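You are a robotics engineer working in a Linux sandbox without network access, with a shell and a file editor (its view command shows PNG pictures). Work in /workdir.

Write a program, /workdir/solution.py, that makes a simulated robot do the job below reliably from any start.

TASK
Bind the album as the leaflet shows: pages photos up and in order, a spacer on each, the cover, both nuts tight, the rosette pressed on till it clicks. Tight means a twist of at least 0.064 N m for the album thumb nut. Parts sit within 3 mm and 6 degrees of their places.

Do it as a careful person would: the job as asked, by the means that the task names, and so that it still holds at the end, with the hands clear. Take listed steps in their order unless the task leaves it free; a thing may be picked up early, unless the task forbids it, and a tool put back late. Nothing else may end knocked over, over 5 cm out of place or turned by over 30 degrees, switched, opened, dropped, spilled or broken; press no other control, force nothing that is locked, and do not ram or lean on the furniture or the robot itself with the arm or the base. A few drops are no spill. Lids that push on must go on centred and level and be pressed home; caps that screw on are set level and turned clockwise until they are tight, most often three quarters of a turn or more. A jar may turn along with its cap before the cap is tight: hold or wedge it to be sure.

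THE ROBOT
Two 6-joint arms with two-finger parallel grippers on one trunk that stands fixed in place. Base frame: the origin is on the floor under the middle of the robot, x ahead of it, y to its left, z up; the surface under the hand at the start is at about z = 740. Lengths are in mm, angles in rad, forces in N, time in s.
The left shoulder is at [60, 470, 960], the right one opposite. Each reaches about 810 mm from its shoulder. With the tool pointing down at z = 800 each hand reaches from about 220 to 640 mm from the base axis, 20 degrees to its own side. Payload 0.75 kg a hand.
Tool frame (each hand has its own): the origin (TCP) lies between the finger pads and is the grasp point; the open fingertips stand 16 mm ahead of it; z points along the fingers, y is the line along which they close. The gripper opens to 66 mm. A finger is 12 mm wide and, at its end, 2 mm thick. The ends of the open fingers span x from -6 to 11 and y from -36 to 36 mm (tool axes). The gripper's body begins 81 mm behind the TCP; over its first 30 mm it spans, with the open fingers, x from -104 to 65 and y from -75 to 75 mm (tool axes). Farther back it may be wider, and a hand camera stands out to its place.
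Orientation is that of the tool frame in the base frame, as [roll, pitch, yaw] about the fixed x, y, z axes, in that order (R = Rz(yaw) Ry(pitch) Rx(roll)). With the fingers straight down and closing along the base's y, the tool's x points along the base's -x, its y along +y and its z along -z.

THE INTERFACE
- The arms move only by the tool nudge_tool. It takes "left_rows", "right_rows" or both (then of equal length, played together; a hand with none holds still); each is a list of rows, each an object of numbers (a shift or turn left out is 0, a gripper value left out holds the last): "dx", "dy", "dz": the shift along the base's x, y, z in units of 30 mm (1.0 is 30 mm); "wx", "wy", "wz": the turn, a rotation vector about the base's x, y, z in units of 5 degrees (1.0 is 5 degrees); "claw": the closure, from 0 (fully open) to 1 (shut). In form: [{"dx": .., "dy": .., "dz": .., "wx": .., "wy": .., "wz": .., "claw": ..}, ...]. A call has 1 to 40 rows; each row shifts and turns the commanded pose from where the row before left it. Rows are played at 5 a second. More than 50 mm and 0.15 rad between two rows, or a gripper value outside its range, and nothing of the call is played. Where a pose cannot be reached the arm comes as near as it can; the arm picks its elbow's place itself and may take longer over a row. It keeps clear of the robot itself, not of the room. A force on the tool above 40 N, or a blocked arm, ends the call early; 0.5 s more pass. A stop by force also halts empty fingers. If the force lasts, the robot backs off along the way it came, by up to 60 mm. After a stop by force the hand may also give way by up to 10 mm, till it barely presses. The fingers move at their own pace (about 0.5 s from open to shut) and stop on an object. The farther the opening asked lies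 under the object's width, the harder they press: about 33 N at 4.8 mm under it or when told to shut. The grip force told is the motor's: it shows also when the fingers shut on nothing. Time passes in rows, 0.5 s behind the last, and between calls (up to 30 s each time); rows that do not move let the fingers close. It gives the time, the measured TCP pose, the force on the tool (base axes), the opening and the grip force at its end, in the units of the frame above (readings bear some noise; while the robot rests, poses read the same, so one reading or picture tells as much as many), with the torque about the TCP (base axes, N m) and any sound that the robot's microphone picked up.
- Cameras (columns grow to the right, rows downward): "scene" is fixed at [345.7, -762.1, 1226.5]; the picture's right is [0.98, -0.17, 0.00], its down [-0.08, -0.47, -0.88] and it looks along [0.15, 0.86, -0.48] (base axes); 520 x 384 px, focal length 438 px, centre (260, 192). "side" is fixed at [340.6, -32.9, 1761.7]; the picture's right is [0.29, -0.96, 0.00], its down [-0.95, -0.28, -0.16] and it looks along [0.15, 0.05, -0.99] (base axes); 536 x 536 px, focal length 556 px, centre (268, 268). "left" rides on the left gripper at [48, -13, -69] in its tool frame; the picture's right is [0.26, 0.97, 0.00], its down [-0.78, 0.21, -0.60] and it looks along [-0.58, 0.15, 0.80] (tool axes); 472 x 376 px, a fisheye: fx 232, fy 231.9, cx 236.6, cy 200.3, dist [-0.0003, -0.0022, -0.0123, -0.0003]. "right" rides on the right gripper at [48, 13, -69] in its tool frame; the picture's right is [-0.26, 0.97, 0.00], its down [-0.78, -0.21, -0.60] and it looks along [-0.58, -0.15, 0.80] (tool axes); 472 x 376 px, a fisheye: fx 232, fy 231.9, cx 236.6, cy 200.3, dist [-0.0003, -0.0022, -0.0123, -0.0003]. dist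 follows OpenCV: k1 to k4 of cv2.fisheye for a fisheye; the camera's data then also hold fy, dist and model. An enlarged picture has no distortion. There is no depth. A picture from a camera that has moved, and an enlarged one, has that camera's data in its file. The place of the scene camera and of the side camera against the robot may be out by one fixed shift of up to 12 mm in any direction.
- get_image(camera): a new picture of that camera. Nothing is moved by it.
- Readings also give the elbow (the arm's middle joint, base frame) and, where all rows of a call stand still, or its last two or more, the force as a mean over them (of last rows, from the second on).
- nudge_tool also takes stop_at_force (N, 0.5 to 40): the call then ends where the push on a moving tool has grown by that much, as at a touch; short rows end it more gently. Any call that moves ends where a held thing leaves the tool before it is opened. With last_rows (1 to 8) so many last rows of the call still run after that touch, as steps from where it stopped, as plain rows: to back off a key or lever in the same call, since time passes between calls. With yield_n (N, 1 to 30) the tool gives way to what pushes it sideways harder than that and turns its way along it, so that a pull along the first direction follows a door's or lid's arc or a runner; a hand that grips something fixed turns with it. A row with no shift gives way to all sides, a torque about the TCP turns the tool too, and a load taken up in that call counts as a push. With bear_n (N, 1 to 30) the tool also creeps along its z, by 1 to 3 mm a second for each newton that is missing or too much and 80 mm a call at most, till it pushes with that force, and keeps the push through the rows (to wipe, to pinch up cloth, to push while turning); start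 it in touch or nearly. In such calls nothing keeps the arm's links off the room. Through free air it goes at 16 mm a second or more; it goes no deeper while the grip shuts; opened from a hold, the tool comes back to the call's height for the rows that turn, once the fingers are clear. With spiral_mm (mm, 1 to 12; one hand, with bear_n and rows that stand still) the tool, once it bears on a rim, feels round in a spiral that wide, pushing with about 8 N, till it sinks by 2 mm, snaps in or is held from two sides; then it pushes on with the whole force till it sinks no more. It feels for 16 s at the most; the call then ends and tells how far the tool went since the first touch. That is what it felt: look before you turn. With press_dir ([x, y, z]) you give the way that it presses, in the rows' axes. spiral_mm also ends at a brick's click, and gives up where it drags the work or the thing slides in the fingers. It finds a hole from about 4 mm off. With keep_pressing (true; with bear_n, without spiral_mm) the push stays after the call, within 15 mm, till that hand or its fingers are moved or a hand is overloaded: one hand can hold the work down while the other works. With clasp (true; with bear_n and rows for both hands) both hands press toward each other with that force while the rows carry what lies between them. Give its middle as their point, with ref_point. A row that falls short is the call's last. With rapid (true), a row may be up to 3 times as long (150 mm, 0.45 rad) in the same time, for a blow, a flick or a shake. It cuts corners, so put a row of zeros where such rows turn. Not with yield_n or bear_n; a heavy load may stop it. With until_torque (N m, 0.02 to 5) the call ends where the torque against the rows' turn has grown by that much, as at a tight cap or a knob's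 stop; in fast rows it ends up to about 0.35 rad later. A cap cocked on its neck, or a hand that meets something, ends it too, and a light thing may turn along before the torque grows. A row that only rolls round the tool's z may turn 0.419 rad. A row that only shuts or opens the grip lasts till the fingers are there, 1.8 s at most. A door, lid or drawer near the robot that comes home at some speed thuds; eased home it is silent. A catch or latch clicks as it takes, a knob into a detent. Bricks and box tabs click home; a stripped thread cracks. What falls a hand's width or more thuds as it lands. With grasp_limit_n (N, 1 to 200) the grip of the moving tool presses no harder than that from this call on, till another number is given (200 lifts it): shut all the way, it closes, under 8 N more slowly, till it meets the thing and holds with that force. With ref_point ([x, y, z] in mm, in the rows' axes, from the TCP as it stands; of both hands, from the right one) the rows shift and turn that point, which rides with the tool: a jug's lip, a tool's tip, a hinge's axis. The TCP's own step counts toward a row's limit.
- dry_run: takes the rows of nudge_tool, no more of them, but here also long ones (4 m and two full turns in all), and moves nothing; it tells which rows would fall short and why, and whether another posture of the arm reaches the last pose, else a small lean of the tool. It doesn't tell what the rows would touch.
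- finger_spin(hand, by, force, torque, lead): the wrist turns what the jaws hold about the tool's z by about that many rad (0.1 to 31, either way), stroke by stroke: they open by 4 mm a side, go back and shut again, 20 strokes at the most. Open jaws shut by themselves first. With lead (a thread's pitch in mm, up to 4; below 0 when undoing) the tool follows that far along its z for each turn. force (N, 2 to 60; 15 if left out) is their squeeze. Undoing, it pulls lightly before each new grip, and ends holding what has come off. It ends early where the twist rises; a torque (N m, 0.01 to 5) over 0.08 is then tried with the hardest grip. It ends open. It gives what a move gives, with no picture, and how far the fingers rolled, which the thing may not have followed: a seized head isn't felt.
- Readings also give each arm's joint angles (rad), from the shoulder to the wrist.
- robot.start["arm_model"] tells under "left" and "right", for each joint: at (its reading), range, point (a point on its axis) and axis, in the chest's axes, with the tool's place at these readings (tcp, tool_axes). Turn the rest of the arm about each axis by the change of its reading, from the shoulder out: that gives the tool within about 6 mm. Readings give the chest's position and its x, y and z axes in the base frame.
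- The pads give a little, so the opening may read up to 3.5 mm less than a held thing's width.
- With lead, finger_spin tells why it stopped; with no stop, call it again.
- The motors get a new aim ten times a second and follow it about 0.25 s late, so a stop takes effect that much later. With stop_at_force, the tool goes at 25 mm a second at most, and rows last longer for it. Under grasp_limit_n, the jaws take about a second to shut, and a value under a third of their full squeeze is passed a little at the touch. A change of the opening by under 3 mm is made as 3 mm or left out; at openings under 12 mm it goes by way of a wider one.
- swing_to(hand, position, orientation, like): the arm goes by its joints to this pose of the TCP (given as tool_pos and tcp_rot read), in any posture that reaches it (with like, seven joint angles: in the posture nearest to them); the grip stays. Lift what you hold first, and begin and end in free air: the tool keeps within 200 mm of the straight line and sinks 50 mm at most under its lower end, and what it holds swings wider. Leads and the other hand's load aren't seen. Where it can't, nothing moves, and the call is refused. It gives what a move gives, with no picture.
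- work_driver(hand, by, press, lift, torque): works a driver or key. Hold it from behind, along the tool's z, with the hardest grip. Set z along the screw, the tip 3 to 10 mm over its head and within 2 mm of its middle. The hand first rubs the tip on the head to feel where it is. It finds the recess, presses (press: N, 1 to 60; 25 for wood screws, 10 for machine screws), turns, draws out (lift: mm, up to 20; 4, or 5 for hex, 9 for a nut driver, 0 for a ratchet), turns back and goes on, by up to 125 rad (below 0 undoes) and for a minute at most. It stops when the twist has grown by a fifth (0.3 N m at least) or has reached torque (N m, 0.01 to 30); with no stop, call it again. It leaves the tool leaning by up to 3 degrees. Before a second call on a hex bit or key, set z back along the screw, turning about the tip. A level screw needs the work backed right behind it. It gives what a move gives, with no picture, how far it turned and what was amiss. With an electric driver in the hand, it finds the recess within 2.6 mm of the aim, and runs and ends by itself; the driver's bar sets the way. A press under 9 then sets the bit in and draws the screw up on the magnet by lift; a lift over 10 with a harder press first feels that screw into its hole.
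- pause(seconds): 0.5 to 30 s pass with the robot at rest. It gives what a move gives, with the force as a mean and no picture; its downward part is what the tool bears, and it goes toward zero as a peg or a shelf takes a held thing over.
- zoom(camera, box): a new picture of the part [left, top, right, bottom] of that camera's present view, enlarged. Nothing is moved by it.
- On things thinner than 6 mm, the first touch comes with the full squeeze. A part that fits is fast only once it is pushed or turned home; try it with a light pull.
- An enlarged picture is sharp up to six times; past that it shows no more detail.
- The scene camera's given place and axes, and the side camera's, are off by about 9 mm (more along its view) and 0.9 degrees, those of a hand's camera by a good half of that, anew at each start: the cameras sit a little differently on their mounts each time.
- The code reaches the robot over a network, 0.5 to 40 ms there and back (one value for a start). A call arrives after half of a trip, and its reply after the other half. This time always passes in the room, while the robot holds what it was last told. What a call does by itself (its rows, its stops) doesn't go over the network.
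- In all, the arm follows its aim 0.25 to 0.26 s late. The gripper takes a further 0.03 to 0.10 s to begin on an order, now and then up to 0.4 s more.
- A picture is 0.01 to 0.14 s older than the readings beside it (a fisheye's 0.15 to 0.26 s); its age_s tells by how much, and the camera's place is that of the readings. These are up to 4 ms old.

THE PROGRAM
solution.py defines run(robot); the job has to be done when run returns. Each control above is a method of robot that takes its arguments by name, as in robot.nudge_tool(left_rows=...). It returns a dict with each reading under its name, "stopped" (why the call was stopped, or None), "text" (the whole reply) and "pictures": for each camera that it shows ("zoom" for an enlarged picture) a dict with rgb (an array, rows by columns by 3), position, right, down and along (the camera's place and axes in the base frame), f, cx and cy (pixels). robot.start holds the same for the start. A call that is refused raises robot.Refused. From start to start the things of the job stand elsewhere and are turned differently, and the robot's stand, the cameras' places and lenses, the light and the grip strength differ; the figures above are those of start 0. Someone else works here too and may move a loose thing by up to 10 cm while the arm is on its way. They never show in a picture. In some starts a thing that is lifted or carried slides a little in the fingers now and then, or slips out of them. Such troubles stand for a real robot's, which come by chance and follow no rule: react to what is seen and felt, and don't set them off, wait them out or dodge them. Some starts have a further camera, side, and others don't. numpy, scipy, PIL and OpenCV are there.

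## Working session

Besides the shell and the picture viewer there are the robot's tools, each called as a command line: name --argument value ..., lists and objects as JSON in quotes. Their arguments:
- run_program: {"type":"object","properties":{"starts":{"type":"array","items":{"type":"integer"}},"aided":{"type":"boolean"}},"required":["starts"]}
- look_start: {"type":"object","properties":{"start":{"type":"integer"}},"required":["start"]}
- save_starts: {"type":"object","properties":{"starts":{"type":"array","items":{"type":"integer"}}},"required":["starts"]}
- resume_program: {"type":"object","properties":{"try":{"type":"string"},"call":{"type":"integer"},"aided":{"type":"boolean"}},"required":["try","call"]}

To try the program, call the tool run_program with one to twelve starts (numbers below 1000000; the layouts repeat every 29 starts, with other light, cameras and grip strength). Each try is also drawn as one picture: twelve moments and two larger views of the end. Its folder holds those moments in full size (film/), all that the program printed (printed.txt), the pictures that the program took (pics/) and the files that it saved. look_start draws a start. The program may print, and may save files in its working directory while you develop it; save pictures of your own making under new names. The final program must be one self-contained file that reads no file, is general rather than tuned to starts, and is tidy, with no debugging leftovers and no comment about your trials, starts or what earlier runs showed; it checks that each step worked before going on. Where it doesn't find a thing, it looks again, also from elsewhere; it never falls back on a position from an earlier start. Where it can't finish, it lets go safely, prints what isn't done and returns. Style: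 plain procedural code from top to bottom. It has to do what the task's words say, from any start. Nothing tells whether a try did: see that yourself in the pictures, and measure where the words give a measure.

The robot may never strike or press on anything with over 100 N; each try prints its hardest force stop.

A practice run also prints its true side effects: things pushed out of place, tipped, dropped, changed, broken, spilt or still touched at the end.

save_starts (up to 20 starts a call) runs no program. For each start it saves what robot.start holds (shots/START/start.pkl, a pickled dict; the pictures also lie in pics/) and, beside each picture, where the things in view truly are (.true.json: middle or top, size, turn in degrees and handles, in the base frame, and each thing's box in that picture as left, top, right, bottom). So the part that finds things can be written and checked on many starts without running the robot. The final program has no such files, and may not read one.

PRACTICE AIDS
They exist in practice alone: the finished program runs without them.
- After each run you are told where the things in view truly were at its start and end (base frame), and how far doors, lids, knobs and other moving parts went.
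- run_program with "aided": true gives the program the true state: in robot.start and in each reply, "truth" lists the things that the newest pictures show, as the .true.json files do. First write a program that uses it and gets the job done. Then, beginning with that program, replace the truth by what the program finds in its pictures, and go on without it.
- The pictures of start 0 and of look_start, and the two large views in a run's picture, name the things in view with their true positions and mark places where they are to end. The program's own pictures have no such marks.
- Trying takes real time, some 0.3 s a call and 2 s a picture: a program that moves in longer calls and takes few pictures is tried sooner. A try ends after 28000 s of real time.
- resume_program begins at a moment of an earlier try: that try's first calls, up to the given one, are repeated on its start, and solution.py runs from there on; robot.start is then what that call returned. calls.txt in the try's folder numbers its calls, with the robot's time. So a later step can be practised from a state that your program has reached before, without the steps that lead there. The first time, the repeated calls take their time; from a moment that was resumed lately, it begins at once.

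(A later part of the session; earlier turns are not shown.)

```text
truly, at the end (base frame, mm): red album page middle [506.0, 2.0, 751.0], turned -90.0 degrees; spacer strip middle [506.0, 22.0, 752.0], turned -90.0 degrees; cream album page middle [505.0, 2.0, 756.0], turned -90.0 degrees; spacer strip middle [505.0, 22.0, 757.0], turned -90.0 degrees; green album page middle [505.0, 1.0, 761.0], turned -90.0 degrees; spacer strip middle [505.0, 21.0, 762.0], turned -90.0 degrees; pink album page middle [505.0, 1.0, 766.0], turned -90.0 degrees; spacer strip middle [506.0, 21.0, 767.0], turned -90.0 degrees; blue album page middle [505.0, 1.0, 771.0], turned -90.0 degrees; spacer strip middle [505.0, 21.0, 772.0], turned 90.0 degrees; album front cover middle [505.0, 2.0, 778.0], turned -90.0 degrees; album thumb nut middle [468.0, -62.0, 752.0], turned 36.0 degrees; album thumb nut middle [604.0, -358.0, 752.0], turned 33.0 degrees; red rosette middle [687.0, -300.0, 752.0], turned 116.0 degrees; album back cover middle [505.0, 1.0, 765.0], turned -90.0 degrees; brown project board middle [560.0, 2.0, 746.0], turned -90.0 degrees
.3  -0.1  -3.   21.5 -10.8] 14.7
  in [-0.2  1.8 -7.3  4.2 26.8 -8.3]
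  hold 0.93 [ -0.3  -0.1  -0.6  -3.3 -15.   -1.4] 14.7
  down [26.8  0.6] [  0.3  -0.4  26.2  -8.6 -16.1   4.7]
  release [  0.3  -0.4   1.2  -8.6 -16.1   4.7]
  posts 0.8 0.62 [[40.2, 19.8], [-40.4, 19.6]]
  seated 0.99 [0.6 0.6] [ 0.1 -0.4  0.2  0.5  9.5  5.5]
CHECKPOINT stack_up spacer call 752 real 2279
  plan front cover 0.2 right [36, 0, 0, 5.5] -0.0 None hind 0.0
  sight front cover 0.96 [ 0.2 -0.7 -0.7  7.1  4.6  0.9]
  pick front cover [-0.6 -0.7 -1.4 -7.2 10.9  1.2] [-0.6 -0.6 -1.3 -6.8 10.8  1.5] 56.9
  INJECTED DROP front cover stack 28.0 [ 2.  0. 61.]
  LOOK FOR front cover [-54.  -1.  61.]
  found front cover True 1.0 [-55.    0.2  27.4] [-55.    0.2  28. ] [-0.  2.] T [-55   0  32] y0 t0 |
  posts 0.9 0.22 [[39.6, 20.0], [-39.6, 20.8]]
  seated 0.95 [1.8 1.2] [ 0.5  0.6  0.4  5.6 34.  -8.5]
CHECKPOINT stack_up front cover call 778 real 2352
Not done: nut, nut, rosette
calls 782 real 2359 13:06 13:46 
...............................................................................................................................................................................................................................................................................................................................................................................................................................................................................................................................................................................................................................................................................................................................................................................................................................................................................................................................................................................................................................................................................................................................................................................................................................................................................................................................................................................................................................................................................................................................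.............................

start 4: the program ran to its end; ended at 1272 s after 588 calls; force stops 0; side effects: none; picture: runs/036_start4/film.png
truly, at the start (base frame, mm): red album page middle [635.0, 295.0, 755.0], turned -90.0 degrees; spacer strip middle [480.0, -100.0, 754.0], turned -90.0 degrees; cream album page middle [480.0, 205.0, 755.0], turned -90.0 degrees; spacer strip middle [480.0, -148.0, 754.0], turned -90.0 degrees; green album page middle [480.0, 385.0, 755.0], turned -90.0 degrees; spacer strip middle [480.0, -196.0, 754.0], turned -90.0 degrees; pink album page middle [635.0, 205.0, 755.0], turned -90.0 degrees; spacer strip middle [480.0, -244.0, 754.0], turned -90.0 degrees; blue album page middle [480.0, 295.0, 755.0], turned -90.0 degrees; spacer strip middle [480.0, -292.0, 754.0], turned -90.0 degrees; album front cover middle [635.0, -105.0, 757.0], turned -90.0 degrees; album thumb nut middle [568.0, -326.0, 752.0], turned -89.0 degrees; album thumb nut middle [505.0, -347.0, 746.0], turned -57.0 degrees; red rosette middle [677.0, -301.0, 752.0], turned 66.0 degrees; album back cover middle [505.0, 50.0, 765.0], turned -90.0 degrees; brown project board middle [560.0, 50.0, 746.0], turned -90.0 degrees
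truly, at the end (base frame, mm): red album page middle [505.0, 50.0, 751.0], turned -90.0 degrees; spacer strip middle [504.0, 70.0, 752.0], turned 90.0 degrees; cream album page middle [504.0, 50.0, 756.0], turned -90.0 degrees; spacer strip middle [504.0, 70.0, 757.0], turned -90.0 degrees; green album page middle [504.0, 50.0, 761.0], turned -90.0 degrees; spacer strip middle [505.0, 70.0, 762.0], turned -90.0 degrees; pink album page middle [504.0, 50.0, 766.0], turned -89.0 degrees; spacer strip middle [504.0, 70.0, 767.0], turned -90.0 degrees; blue album page middle [505.0, 49.0, 771.0], turned -90.0 degrees; spacer strip middle [505.0, 69.0, 772.0], turned -90.0 degrees; album front cover middle [504.0, 50.0, 778.0], turned -90.0 degrees; album thumb nut middle [568.0, -326.0, 752.0], turned -89.0 degrees; album thumb nut middle [505.0, -347.0, 746.0], turned -57.0 degrees; red rosette middle [677.0, -301.0, 752.0], turned 66.0 degrees; album back cover middle [505.0, 50.0, 765.0], turned -90.0 degrees; brown project board middle [560.0, 50.0, 746.0], turned -90.0 degrees
3 -0.3  0.2  6.6 -6.2]
CHECKPOINT stack_up spacer call 549 real 1603
  plan front cover 8.0 right [39, 0, 0, 5.5] 1.0 (array([-125.,  -83.,    0.]), np.float64(0.0)) hind 0.0
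  sight front cover 0.92 [  1.    2.5  -2.    5.2   1.3 -16. ]
  pick front cover [ -0.2   0.6  -0.3 -12.4  13.9  -7. ] [ -0.3  -0.1  -0.3 -14.7  16.1  -9.7] 56.8
  release [-0.7  0.9  5.8  6.1 -0.9  5.6]
  plan front cover 0.1 left [31, 0, 0, 5.5] 0.0 None hind 0.0
  sight front cover 0.96 [-0.  -0.8 -0.8 -0.5 -2.7 -1.2]
  pick front cover [-0.5  0.6 -0.   6.1  1.6  1.3] [-0.7  0.6 -0.   5.8  2.7  2.8] 56.8
  INJECTED DROP front cover stack 28.0 [ 0. -1. 62.]
  LOOK FOR front cover [-55.  -2.  64.]
  found front cover True 1.0 [-55.5  -0.2  27.7] [-55.5  -0.2  28. ] [-0.  1.] T [-56   0  32] y0 t0 |
  posts 0.87 0.86 [[39.6, 20.0], [-40.4, 20.2]]
  seated 0.95 [0.5 0.4] [ 0.2  0.3 -0.1  0.6 16.1  0.6]
CHECKPOINT stack_up front cover call 584 real 1714
Not done: nut, nut, rosette
calls 588 real 1720 13:06 13:35 
............................................................................................................................................................................................................................................................................................................................................................................................................................................................................................................................................................................................................................................................................................................................................................................................................................................................................................................................................................................................................................................................................................................................................................................................................................................................................................................................................................................................................................................................................................................................................................

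start 5: the program ran to its end; ended at 877 s after 382 calls; force stops 0; side effects: none; picture: runs/036_start5/film.png
truly, at the start (base frame, mm): red album page middle [685.0, 245.0, 755.0], turned -90.0 degrees; spacer strip middle [530.0, -150.0, 754.0], turned -90.0 degrees; cream album page middle [530.0, 155.0, 755.0], turned -90.0 degrees; spacer strip middle [530.0, -198.0, 754.0], turned -90.0 degrees; green album page middle [530.0, 335.0, 755.0], turned -90.0 degrees; spacer strip middle [530.0, -246.0, 754.0], turned -90.0 degrees; pink album page middle [685.0, 155.0, 755.0], turned -90.0 degrees; spacer strip middle [530.0, -294.0, 754.0], turned -90.0 degrees; blue album page middle [530.0, 245.0, 755.0], turned -90.0 degrees; spacer strip middle [530.0, -342.0, 754.0], turned -90.0 degrees; album front cover middle [685.0, -155.0, 757.0], turned -90.0 degrees; album thumb nut middle [499.0, -111.0, 752.0], turned -113.0 degrees; album thumb nut middle [388.0, -344.0, 746.0], turned -33.0 degrees; red rosette middle [659.0, -328.0, 752.0], turned -145.0 degrees; album back cover middle [555.0, 0.0, 765.0], turned -90.0 degrees; brown project board middle [610.0, 0.0, 746.0], turned -90.0 degrees
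truly, at the end (base frame, mm): red album page middle [560.0, 6.0, 751.0], turned -90.0 degrees; spacer strip middle [560.0, 26.0, 752.0], turned -90.0 degrees; cream album page middle [561.0, 7.0, 756.0], turned -90.0 degrees; spacer strip middle [561.0, 27.0, 757.0], turned -90.0 degrees; green album page middle [561.0, 6.0, 761.0], turned -89.0 degrees; spacer strip middle [587.0, -38.0, 750.0], turned -95.0 degrees; pink album page middle [689.0, 160.0, 755.0], turned -90.0 degrees; spacer strip middle [534.0, -289.0, 754.0], turned -90.0 degrees; blue album page middle [535.0, 250.0, 755.0], turned -90.0 degrees; spacer strip middle [534.0, -337.0, 754.0], turned -90.0 degrees; album front cover middle [689.0, -150.0, 757.0], turned -90.0 degrees; album thumb nut middle [504.0, -106.0, 752.0], turned -113.0 degrees; album thumb nut middle [388.0, -344.0, 746.0], turned -33.0 degrees; red rosette middle [664.0, -323.0, 752.0], turned -145.0 degrees; album back cover middle [560.0, 6.0, 765.0], turned -90.0 degrees; brown project board middle [615.0, 6.0, 746.0], turned -90.0 degrees
.2  1. ] 25.0
  plan spacer 45.2 right [31, -12, 0, 0] -4.0 (array([-232.,  -46.,   -6.]), np.float64(0.0)) hind 31.5
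  NO SHOVE 54.66502785609531
  sight spacer 0.99 [-0.1 -0.1  0.   8.3  4.7 -0.3]
  pick spacer [ -3.7  -1.2  -9.  -12.9  12.8   8. ] [ -3.7  -1.2  -9.  -12.9  12.8   8. ] 26.1
  plan spacer 44.5 right [31, -12, 0, 0] -4.0 (array([-232.,  -46.,   -6.]), np.float64(0.0)) hind 30.7
  NO SHOVE 53.471380712566955
  sight spacer 0.99 [  0.4  -0.   -1.8  -1.3 -13.5  -0.7]
  pick spacer [-1.5 -1.1 -7.5 -3.4  7.7 -1.5] [-1.5 -1.1 -7.5 -3.4  7.7 -1.5] 25.0
  plan spacer 56.7 right [39, 0, 0, 0] -4.0 (array([-232.,  -46.,   -6.]), np.float64(0.0)) hind 43.0
  NO SHOVE 115.34623045206033
  sight spacer 0.94 [-0.2 -0.2  1.6  6.4  6.1  1.3]
  pick spacer [-2.  -0.6 -7.2 -7.9  6.3 -0.3] [-2.  -0.6 -7.2 -7.9  6.3 -0.3] 25.0
Stopped: the spacer could not be picked up
Not done: spacer, pink page, spacer, blue page, spacer, front cover, nut, nut, rosette
calls 382 real 1867 13:06 13:37 
............................................................................................................................................................................................................................................................................................................................................................................................................................................................................................................................................................................................................................................................................................................................................................................................................................................................................................................................................................................................................................................................................................................................................................................................................................................................................................................................................................................................................................................................................................................................................................

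start 6: the program ran to its end; ended at 1145 s after 530 calls; force stops 0; side effects: none; picture: runs/036_start6/film.png
truly, at the start (base frame, mm): red album page middle [635.0, 295.0, 755.0], turned -90.0 degrees; spacer strip middle [480.0, -100.0, 754.0], turned -90.0 degrees; cream album page middle [480.0, 205.0, 755.0], turned -90.0 degrees; spacer strip middle [480.0, -148.0, 754.0], turned -90.0 degrees; green album page middle [480.0, 385.0, 755.0], turned -90.0 degrees; spacer strip middle [480.0, -196.0, 754.0], turned -90.0 degrees; pink album page middle [635.0, 205.0, 755.0], turned -90.0 degrees; spacer strip middle [480.0, -244.0, 754.0], turned -90.0 degrees; blue album page middle [480.0, 295.0, 755.0], turned -90.0 degrees; spacer strip middle [480.0, -292.0, 754.0], turned -90.0 degrees; album front cover middle [635.0, -105.0, 757.0], turned -90.0 degrees; album thumb nut middle [571.0, -181.0, 752.0], turned -81.0 degrees; album thumb nut middle [554.0, -358.0, 746.0], turned -99.0 degrees; red rosette middle [729.0, -190.0, 750.0], turned -102.0 degrees; album back cover middle [505.0, 50.0, 765.0], turned -90.0 degrees; brown project board middle [560.0, 50.0, 746.0], turned -90.0 degrees
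truly, at the end (base frame, mm): red album page middle [504.0, 50.0, 751.0], turned -90.0 degrees; spacer strip middle [504.0, 70.0, 752.0], turned -90.0 degrees; cream album page middle [505.0, 50.0, 756.0], turned -90.0 degrees; spacer strip middle [504.0, 70.0, 757.0], turned -90.0 degrees; green album page middle [504.0, 50.0, 761.0], turned -90.0 degrees; spacer strip middle [504.0, 70.0, 762.0], turned -90.0 degrees; pink album page middle [504.0, 50.0, 766.0], turned -90.0 degrees; spacer strip middle [504.0, 70.0, 767.0], turned -90.0 degrees; blue album page middle [504.0, 49.0, 771.0], turned -90.0 degrees; spacer strip middle [504.0, 70.0, 772.0], turned -90.0 degrees; album front cover middle [504.0, 50.0, 778.0], turned -90.0 degrees; album thumb nut middle [571.0, -181.0, 752.0], turned -81.0 degrees; album thumb nut middle [554.0, -358.0, 746.0], turned -99.0 degrees; red rosette middle [729.0, -190.0, 750.0], turned -102.0 degrees; album back cover middle [504.0, 50.0, 765.0], turned -90.0 degrees; brown project board middle [560.0, 50.0, 746.0], turned -90.0 degrees
[-32.4 -19.4  28.2] [-32.4 -19.4  28. ] [-0.  4.] T [-33 -19  32] y0 t0 |
  posts 0.88 0.57 [[40.4, 19.6], [-40.2, 18.8]]
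  NOT SEEN [(np.float64(0.68), array([25.8,  1.6])), (np.float64(0.59), array([30.1,  3.2]))]
  plan front cover 0.0 left [31, 0, 0, 5.5] -0.0 None hind 0.0
  sight front cover 0.93 [ 0.2  0.  -0.7 -0.4  7.5 -3.2]
  pick front cover [-0.  -0.1 -0.  -4.6 -0.  -3.5] [-0.   0.2 -0.1 -3.8  0.1 -3.2] 56.7
  hold 0.98 [-0.2  0.1 -1.   0.7  1.2  4.8] 56.7
  above [0.6 1.2 6.9 1.8 2.  4.4]
  hold 0.93 [ 0.4  0.  -0.1 -0.4  9.2 -0.3] 56.7
  hold 0.95 [-0.3  0.  -0.  -1.5  5.3 -0.7] 56.7
  in [-0.2  1.5 -6.2  2.5  5.2 -1.5]
  hold 0.95 [ 0.1 -0.1  0.1  0.9  9.4 -0.6] 56.7
  down [27.5  0.7] [ 0.6 -0.2 27.3  0.5  6.6  1. ]
  release [ 0.6 -0.2 -0.7  0.5  6.6  1. ]
  posts 0.92 0.9 [[40.0, 19.8], [-39.6, 19.8]]
  seated 0.98 [0.5 0.3] [ 0.3 -0.1 -0.1  2.5 11.7  3.9]
CHECKPOINT stack_up front cover call 526 real 1631
Not done: nut, nut, rosette
calls 530 real 1638 13:06 13:34 
............................................................................................................................................................................................................................................................................................................................................................................................................................................................................................................................................................................................................................................................................................................................................................................................................................................................................................................................................................................................................................................................................................................................................................................................................................................................................................................................................................................................................................................................................................................................................................

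start 8: the program ran to its end; ended at 1286 s after 598 calls; force stops 0; side effects: none; picture: runs/036_start8/film.png
truly, at the start (base frame, mm): red album page middle [635.0, 345.0, 755.0], turned -90.0 degrees; spacer strip middle [480.0, -50.0, 754.0], turned -90.0 degrees; cream album page middle [480.0, 255.0, 755.0], turned -90.0 degrees; spacer strip middle [480.0, -98.0, 754.0], turned -90.0 degrees; green album page middle [480.0, 435.0, 755.0], turned -90.0 degrees; spacer strip middle [480.0, -146.0, 754.0], turned -90.0 degrees; pink album page middle [635.0, 255.0, 755.0], turned -90.0 degrees; spacer strip middle [480.0, -194.0, 754.0], turned -90.0 degrees; blue album page middle [480.0, 345.0, 755.0], turned -90.0 degrees; spacer strip middle [480.0, -242.0, 754.0], turned -90.0 degrees; album front cover middle [635.0, -55.0, 757.0], turned -90.0 degrees; album thumb nut middle [368.0, 44.0, 746.0], turned 112.0 degrees; album thumb nut middle [586.0, -332.0, 746.0], turned -149.0 degrees; red rosette middle [711.0, -163.0, 752.0], turned 45.0 degrees; album back cover middle [505.0, 100.0, 765.0], turned -90.0 degrees; brown project board middle [560.0, 100.0, 746.0], turned -90.0 degrees
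truly, at the end (base frame, mm): red album page middle [505.0, 100.0, 751.0], turned -90.0 degrees; spacer strip middle [505.0, 120.0, 752.0], turned -90.0 degrees; cream album page middle [505.0, 100.0, 756.0], turned -90.0 degrees; spacer strip middle [505.0, 120.0, 757.0], turned -90.0 degrees; green album page middle [505.0, 100.0, 761.0], turned -90.0 degrees; spacer strip middle [505.0, 120.0, 762.0], turned -90.0 degrees; pink album page middle [505.0, 100.0, 766.0], turned -90.0 degrees; spacer strip middle [506.0, 120.0, 767.0], turned 90.0 degrees; blue album page middle [504.0, 100.0, 771.0], turned -91.0 degrees; spacer strip middle [505.0, 120.0, 772.0], turned -91.0 degrees; album front cover middle [505.0, 100.0, 778.0], turned -90.0 degrees; album thumb nut middle [368.0, 44.0, 746.0], turned 112.0 degrees; album thumb nut middle [586.0, -332.0, 746.0], turned -149.0 degrees; red rosette middle [711.0, -163.0, 752.0], turned 45.0 degrees; album back cover middle [505.0, 100.0, 765.0], turned -90.0 degrees; brown project board middle [560.0, 100.0, 746.0], turned -90.0 degrees
  at end [ 1.1 -0.1 -0.7  5.5 -0.5  3.3]
  LOOK FOR front cover [-81. -56.  67.]
  found front cover False 0.96 [-163.1  -97.4    3.2] [-163.1  -97.4    3.2] [30.  2.] T [-163  -97    4] y29 t5 |
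  plan front cover 1.4 left [25, -12, 0, 5.5] 30.0 None hind 0.0
  sight front cover 0.98 [ -0.1   0.6  -3.7   9.  -95.2 -14.7]
  pick front cover [ 0.1  0.2 -0.2 -1.8 -0.5 -4.1] [ 0.2  0.6  0.1 -2.9  1.3  2.2] 56.7
  hold 1.0 [-0.1  0.2 -1.1 -2.3  5.2  3.1] 56.7
  above [-0.9  1.5  4.1  5.4  2.7  1.5]
  hold 0.98 [-0.1  0.1 -0.1 -1.5 -3.2  0.7] 56.7
  hold 0.98 [ 0.4 -0.1  0.   2.8  8.3 -2.2] 56.7
  in [ 0.1 -0.4 -5.   3.9  7.7 -4.9]
  hold 0.97 [ -0.2   0.    0.1  -0.9 -11.5   1.7] 56.7
  down [27.6  0.3] [-0.2 -0.2 27.1  6.6 -7.9  1.3]
  release [-0.2 -0.2 -0.9  6.6 -7.9  1.3]
  posts 0.89 0.69 [[40.2, 20.0], [-39.8, 20.0]]
  seated 0.96 [0.8 0.3] [ 0.2  0.   0.3 -4.7 16.3 -1.8]
CHECKPOINT stack_up front cover call 594 real 1883
Not done: nut, nut, rosette
calls 598 real 1888 13:07 13:38 
............................................................................................................................................................................................................................................................................................................................................................................................................................................................................................................................................................................................................................................................................................................................................................................................................................................................................................................................................................................................................................................................................................................................................................................................................................................................................................................................................................................................................................................................................................................................................................

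start 13: the program ran to its end; ended at 1662 s after 708 calls; force stops 0; side effects: none; picture: runs/036_start13/film.png
truly, at the start (base frame, mm): red album page middle [635.0, 195.0, 755.0], turned -90.0 degrees; spacer strip middle [480.0, -200.0, 754.0], turned -90.0 degrees; cream album page middle [480.0, 105.0, 755.0], turned -90.0 degrees; spacer strip middle [480.0, -248.0, 754.0], turned -90.0 degrees; green album page middle [480.0, 285.0, 755.0], turned -90.0 degrees; spacer strip middle [480.0, -296.0, 754.0], turned -90.0 degrees; pink album page middle [635.0, 105.0, 755.0], turned -90.0 degrees; spacer strip middle [480.0, -344.0, 754.0], turned -90.0 degrees; blue album page middle [480.0, 195.0, 755.0], turned -90.0 degrees; spacer strip middle [480.0, -392.0, 754.0], turned -90.0 degrees; album front cover middle [635.0, -205.0, 757.0], turned -90.0 degrees; album thumb nut middle [410.0, -440.0, 746.0], turned -148.0 degrees; album thumb nut middle [449.0, -111.0, 752.0], turned -70.0 degrees; red rosette middle [670.0, -361.0, 752.0], turned 165.0 degrees; album back cover middle [505.0, -50.0, 765.0], turned -90.0 degrees; brown project board middle [560.0, -50.0, 746.0], turned -90.0 degrees
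truly, at the end (base frame, mm): red album page middle [505.0, -50.0, 751.0], turned -90.0 degrees; spacer strip middle [504.0, -30.0, 752.0], turned 90.0 degrees; cream album page middle [504.0, -50.0, 756.0], turned -90.0 degrees; spacer strip middle [504.0, -30.0, 757.0], turned -90.0 degrees; green album page middle [504.0, -51.0, 761.0], turned -90.0 degrees; spacer strip middle [505.0, -30.0, 762.0], turned -90.0 degrees; pink album page middle [505.0, -51.0, 766.0], turned -90.0 degrees; spacer strip middle [505.0, -31.0, 767.0], turned -90.0 degrees; blue album page middle [535.0, 9.0, 752.0], turned -88.0 degrees; spacer strip middle [480.0, -392.0, 754.0], turned -90.0 degrees; album front cover middle [635.0, -205.0, 757.0], turned -90.0 degrees; album thumb nut middle [410.0, -440.0, 746.0], turned -148.0 degrees; album thumb nut middle [449.0, -111.0, 752.0], turned -70.0 degrees; red rosette middle [670.0, -361.0, 752.0], turned 165.0 degrees; album back cover middle [505.0, -50.0, 765.0], turned -90.0 degrees; brown project board middle [560.0, -50.0, 746.0], turned -90.0 degrees
44, 34, 0, 0] 2.0 (array([-125.,   87.,    0.]), np.float64(0.0)) hind 119.2
  SHOVE 14.3 left 0 [68.  61.3  6.3] [51.1 60.8  6.3] -45.0
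  sight blue page 1.0 [  0.5   0.1  -0.5 -50.7 -26.6  -1.8]
  at start [-0.   0.2 -1.5 -6.1 -5.8 -2.3]
  at end [ 1.7  1.8 -3.1  0.9 -0.6  3.7]
  LOOK FOR blue page [55. 62. 68.]
  found blue page False 1.0 [-24.5  58.8   5.7] [-24.5  58.8   5.7] [2. 3.] T [-25  59   6] y2 t7 |
  plan blue page 107.9 left [42, 34, 0, 0] 2.0 (array([-125.,   87.,    0.]), np.float64(0.0)) hind 90.6
  SHOVE 14.2 left 0 [68.1 61.3  6.3] [51.1 60.9  6.3] -45.0
  sight blue page 1.0 [ -0.    0.   -1.9 -55.2 -15.3  -1.3]
  at start [ 0.4  1.8 -1.8 -5.  -6.8  6.3]
  at end [ 0.5  0.2 -3.4 -2.6 -1.6  6. ]
  LOOK FOR blue page [53. 61. 68.]
  found blue page False 1.0 [-24.6  58.8   5.6] [-24.6  58.8   5.6] [2. 4.] T [-25  59   6] y2 t7 |
Stopped: the blue page could not be picked up
Not done: blue page, spacer, front cover, nut, nut, rosette
calls 708 real 2108 13:06 13:42 
............................................................................................................................................................................................................................................................................................................................................................................................................................................................................................................................................................................................................................................................................................................................................................................................................................................................................................................................................................................................................................................................................................................................................................................................................................................................................................................................................................................................................................................................................................................................................................

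start 16: the program ran to its end; ended at 1615 s after 691 calls; force stops 0; side effects: none; picture: runs/036_start16/film.png
truly, at the start (base frame, mm): red album page middle [685.0, 245.0, 755.0], turned -90.0 degrees; spacer strip middle [530.0, -150.0, 754.0], turned -90.0 degrees; cream album page middle [530.0, 155.0, 755.0], turned -90.0 degrees; spacer strip middle [530.0, -198.0, 754.0], turned -90.0 degrees; green album page middle [530.0, 335.0, 755.0], turned -90.0 degrees; spacer strip middle [530.0, -246.0, 754.0], turned -90.0 degrees; pink album page middle [685.0, 155.0, 755.0], turned -90.0 degrees; spacer strip middle [530.0, -294.0, 754.0], turned -90.0 degrees; blue album page middle [530.0, 245.0, 755.0], turned -90.0 degrees; spacer strip middle [530.0, -342.0, 754.0], turned -90.0 degrees; album front cover middle [685.0, -155.0, 757.0], turned -90.0 degrees; album thumb nut middle [503.0, -85.0, 752.0], turned 79.0 degrees; album thumb nut middle [463.0, -76.0, 752.0], turned -26.0 degrees; red rosette middle [669.0, -337.0, 752.0], turned -17.0 degrees; album back cover middle [555.0, 0.0, 765.0], turned -90.0 degrees; brown project board middle [610.0, 0.0, 746.0], turned -90.0 degrees
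truly, at the end (base frame, mm): red album page middle [555.0, -1.0, 751.0], turned -90.0 degrees; spacer strip middle [555.0, 20.0, 752.0], turned -89.0 degrees; cream album page middle [555.0, 0.0, 756.0], turned -89.0 degrees; spacer strip middle [555.0, 20.0, 757.0], turned 90.0 degrees; green album page middle [554.0, -1.0, 761.0], turned -90.0 degrees; spacer strip middle [554.0, 20.0, 762.0], turned -90.0 degrees; pink album page middle [554.0, 0.0, 766.0], turned -90.0 degrees; spacer strip middle [705.0, -54.0, 747.0], turned -91.0 degrees; blue album page middle [530.0, 245.0, 755.0], turned -90.0 degrees; spacer strip middle [530.0, -342.0, 754.0], turned -90.0 degrees; album front cover middle [685.0, -155.0, 757.0], turned -90.0 degrees; album thumb nut middle [503.0, -85.0, 752.0], turned 79.0 degrees; album thumb nut middle [463.0, -76.0, 752.0], turned -26.0 degrees; red rosette middle [669.0, -337.0, 752.0], turned -17.0 degrees; album back cover middle [555.0, 0.0, 765.0], turned -90.0 degrees; brown project board middle [610.0, 0.0, 746.0], turned -90.0 degrees

  SHOVE 32.6 right 0 [ 16.2 -52.1   3.6] [ 33.2 -52.6   3.6] 30.0
  sight spacer 1.0 [ 0.4  0.1  0.5  8.2  8.1 -0.8]
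  at start [  0.1  -0.3   0.2   4.5 -11.4   1.7]
  at end [-1.4  2.2  1.  -0.8  0.3  3.8]
  LOOK FOR spacer [ 28. -52.  66.]
  found spacer False 1.0 [ 90.3 -54.5   1.9] [ 90.3 -54.5   0. ] [-1.  1.] T [-55  20  11] y180 t180 | T [ 91 -54   1] y-1 t0 |
  plan spacer inf right [0, 0, 0, 3] -1.0 None hind 0.0
  SHOVE 33.5 right 0 [ 21.4 -53.1   3.6] [ 38.4 -53.4   3.6] 30.0
  sight spacer 1.0 [ 0.2  0.1  0.7  5.8  8.2 -2.6]
  at start [-0.4 -0.3 -0.1  8.2 -9.3  2.9]
  at end [-3.   3.1  0.4 -3.5 -0.6  8.5]
  LOOK FOR spacer [ 32. -53.  65.]
  found spacer False 1.0 [ 94.6 -55.1   3.2] [ 94.6 -55.1   3.2] [-1.  0.] T [-55  20  11] y180 t180 | T [ 95 -54   1] y-1 t0 |
  plan spacer inf right [0, 0, 0, 3] -1.0 None hind 0.0
  NO SHOVE inf
Stopped: the spacer is out of reach
Not done: spacer, blue page, spacer, front cover, nut, nut, rosette
calls 691 real 1972 13:06 13:39 
............................................................................................................................................................................................................................................................................................................................................................................................................................................................................................................................................................................................................................................................................................................................................................................................................................................................................................................................................................................................................................................................................................................................................................................................................................................................................................................................................................................................................................................................................................................................................................
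```

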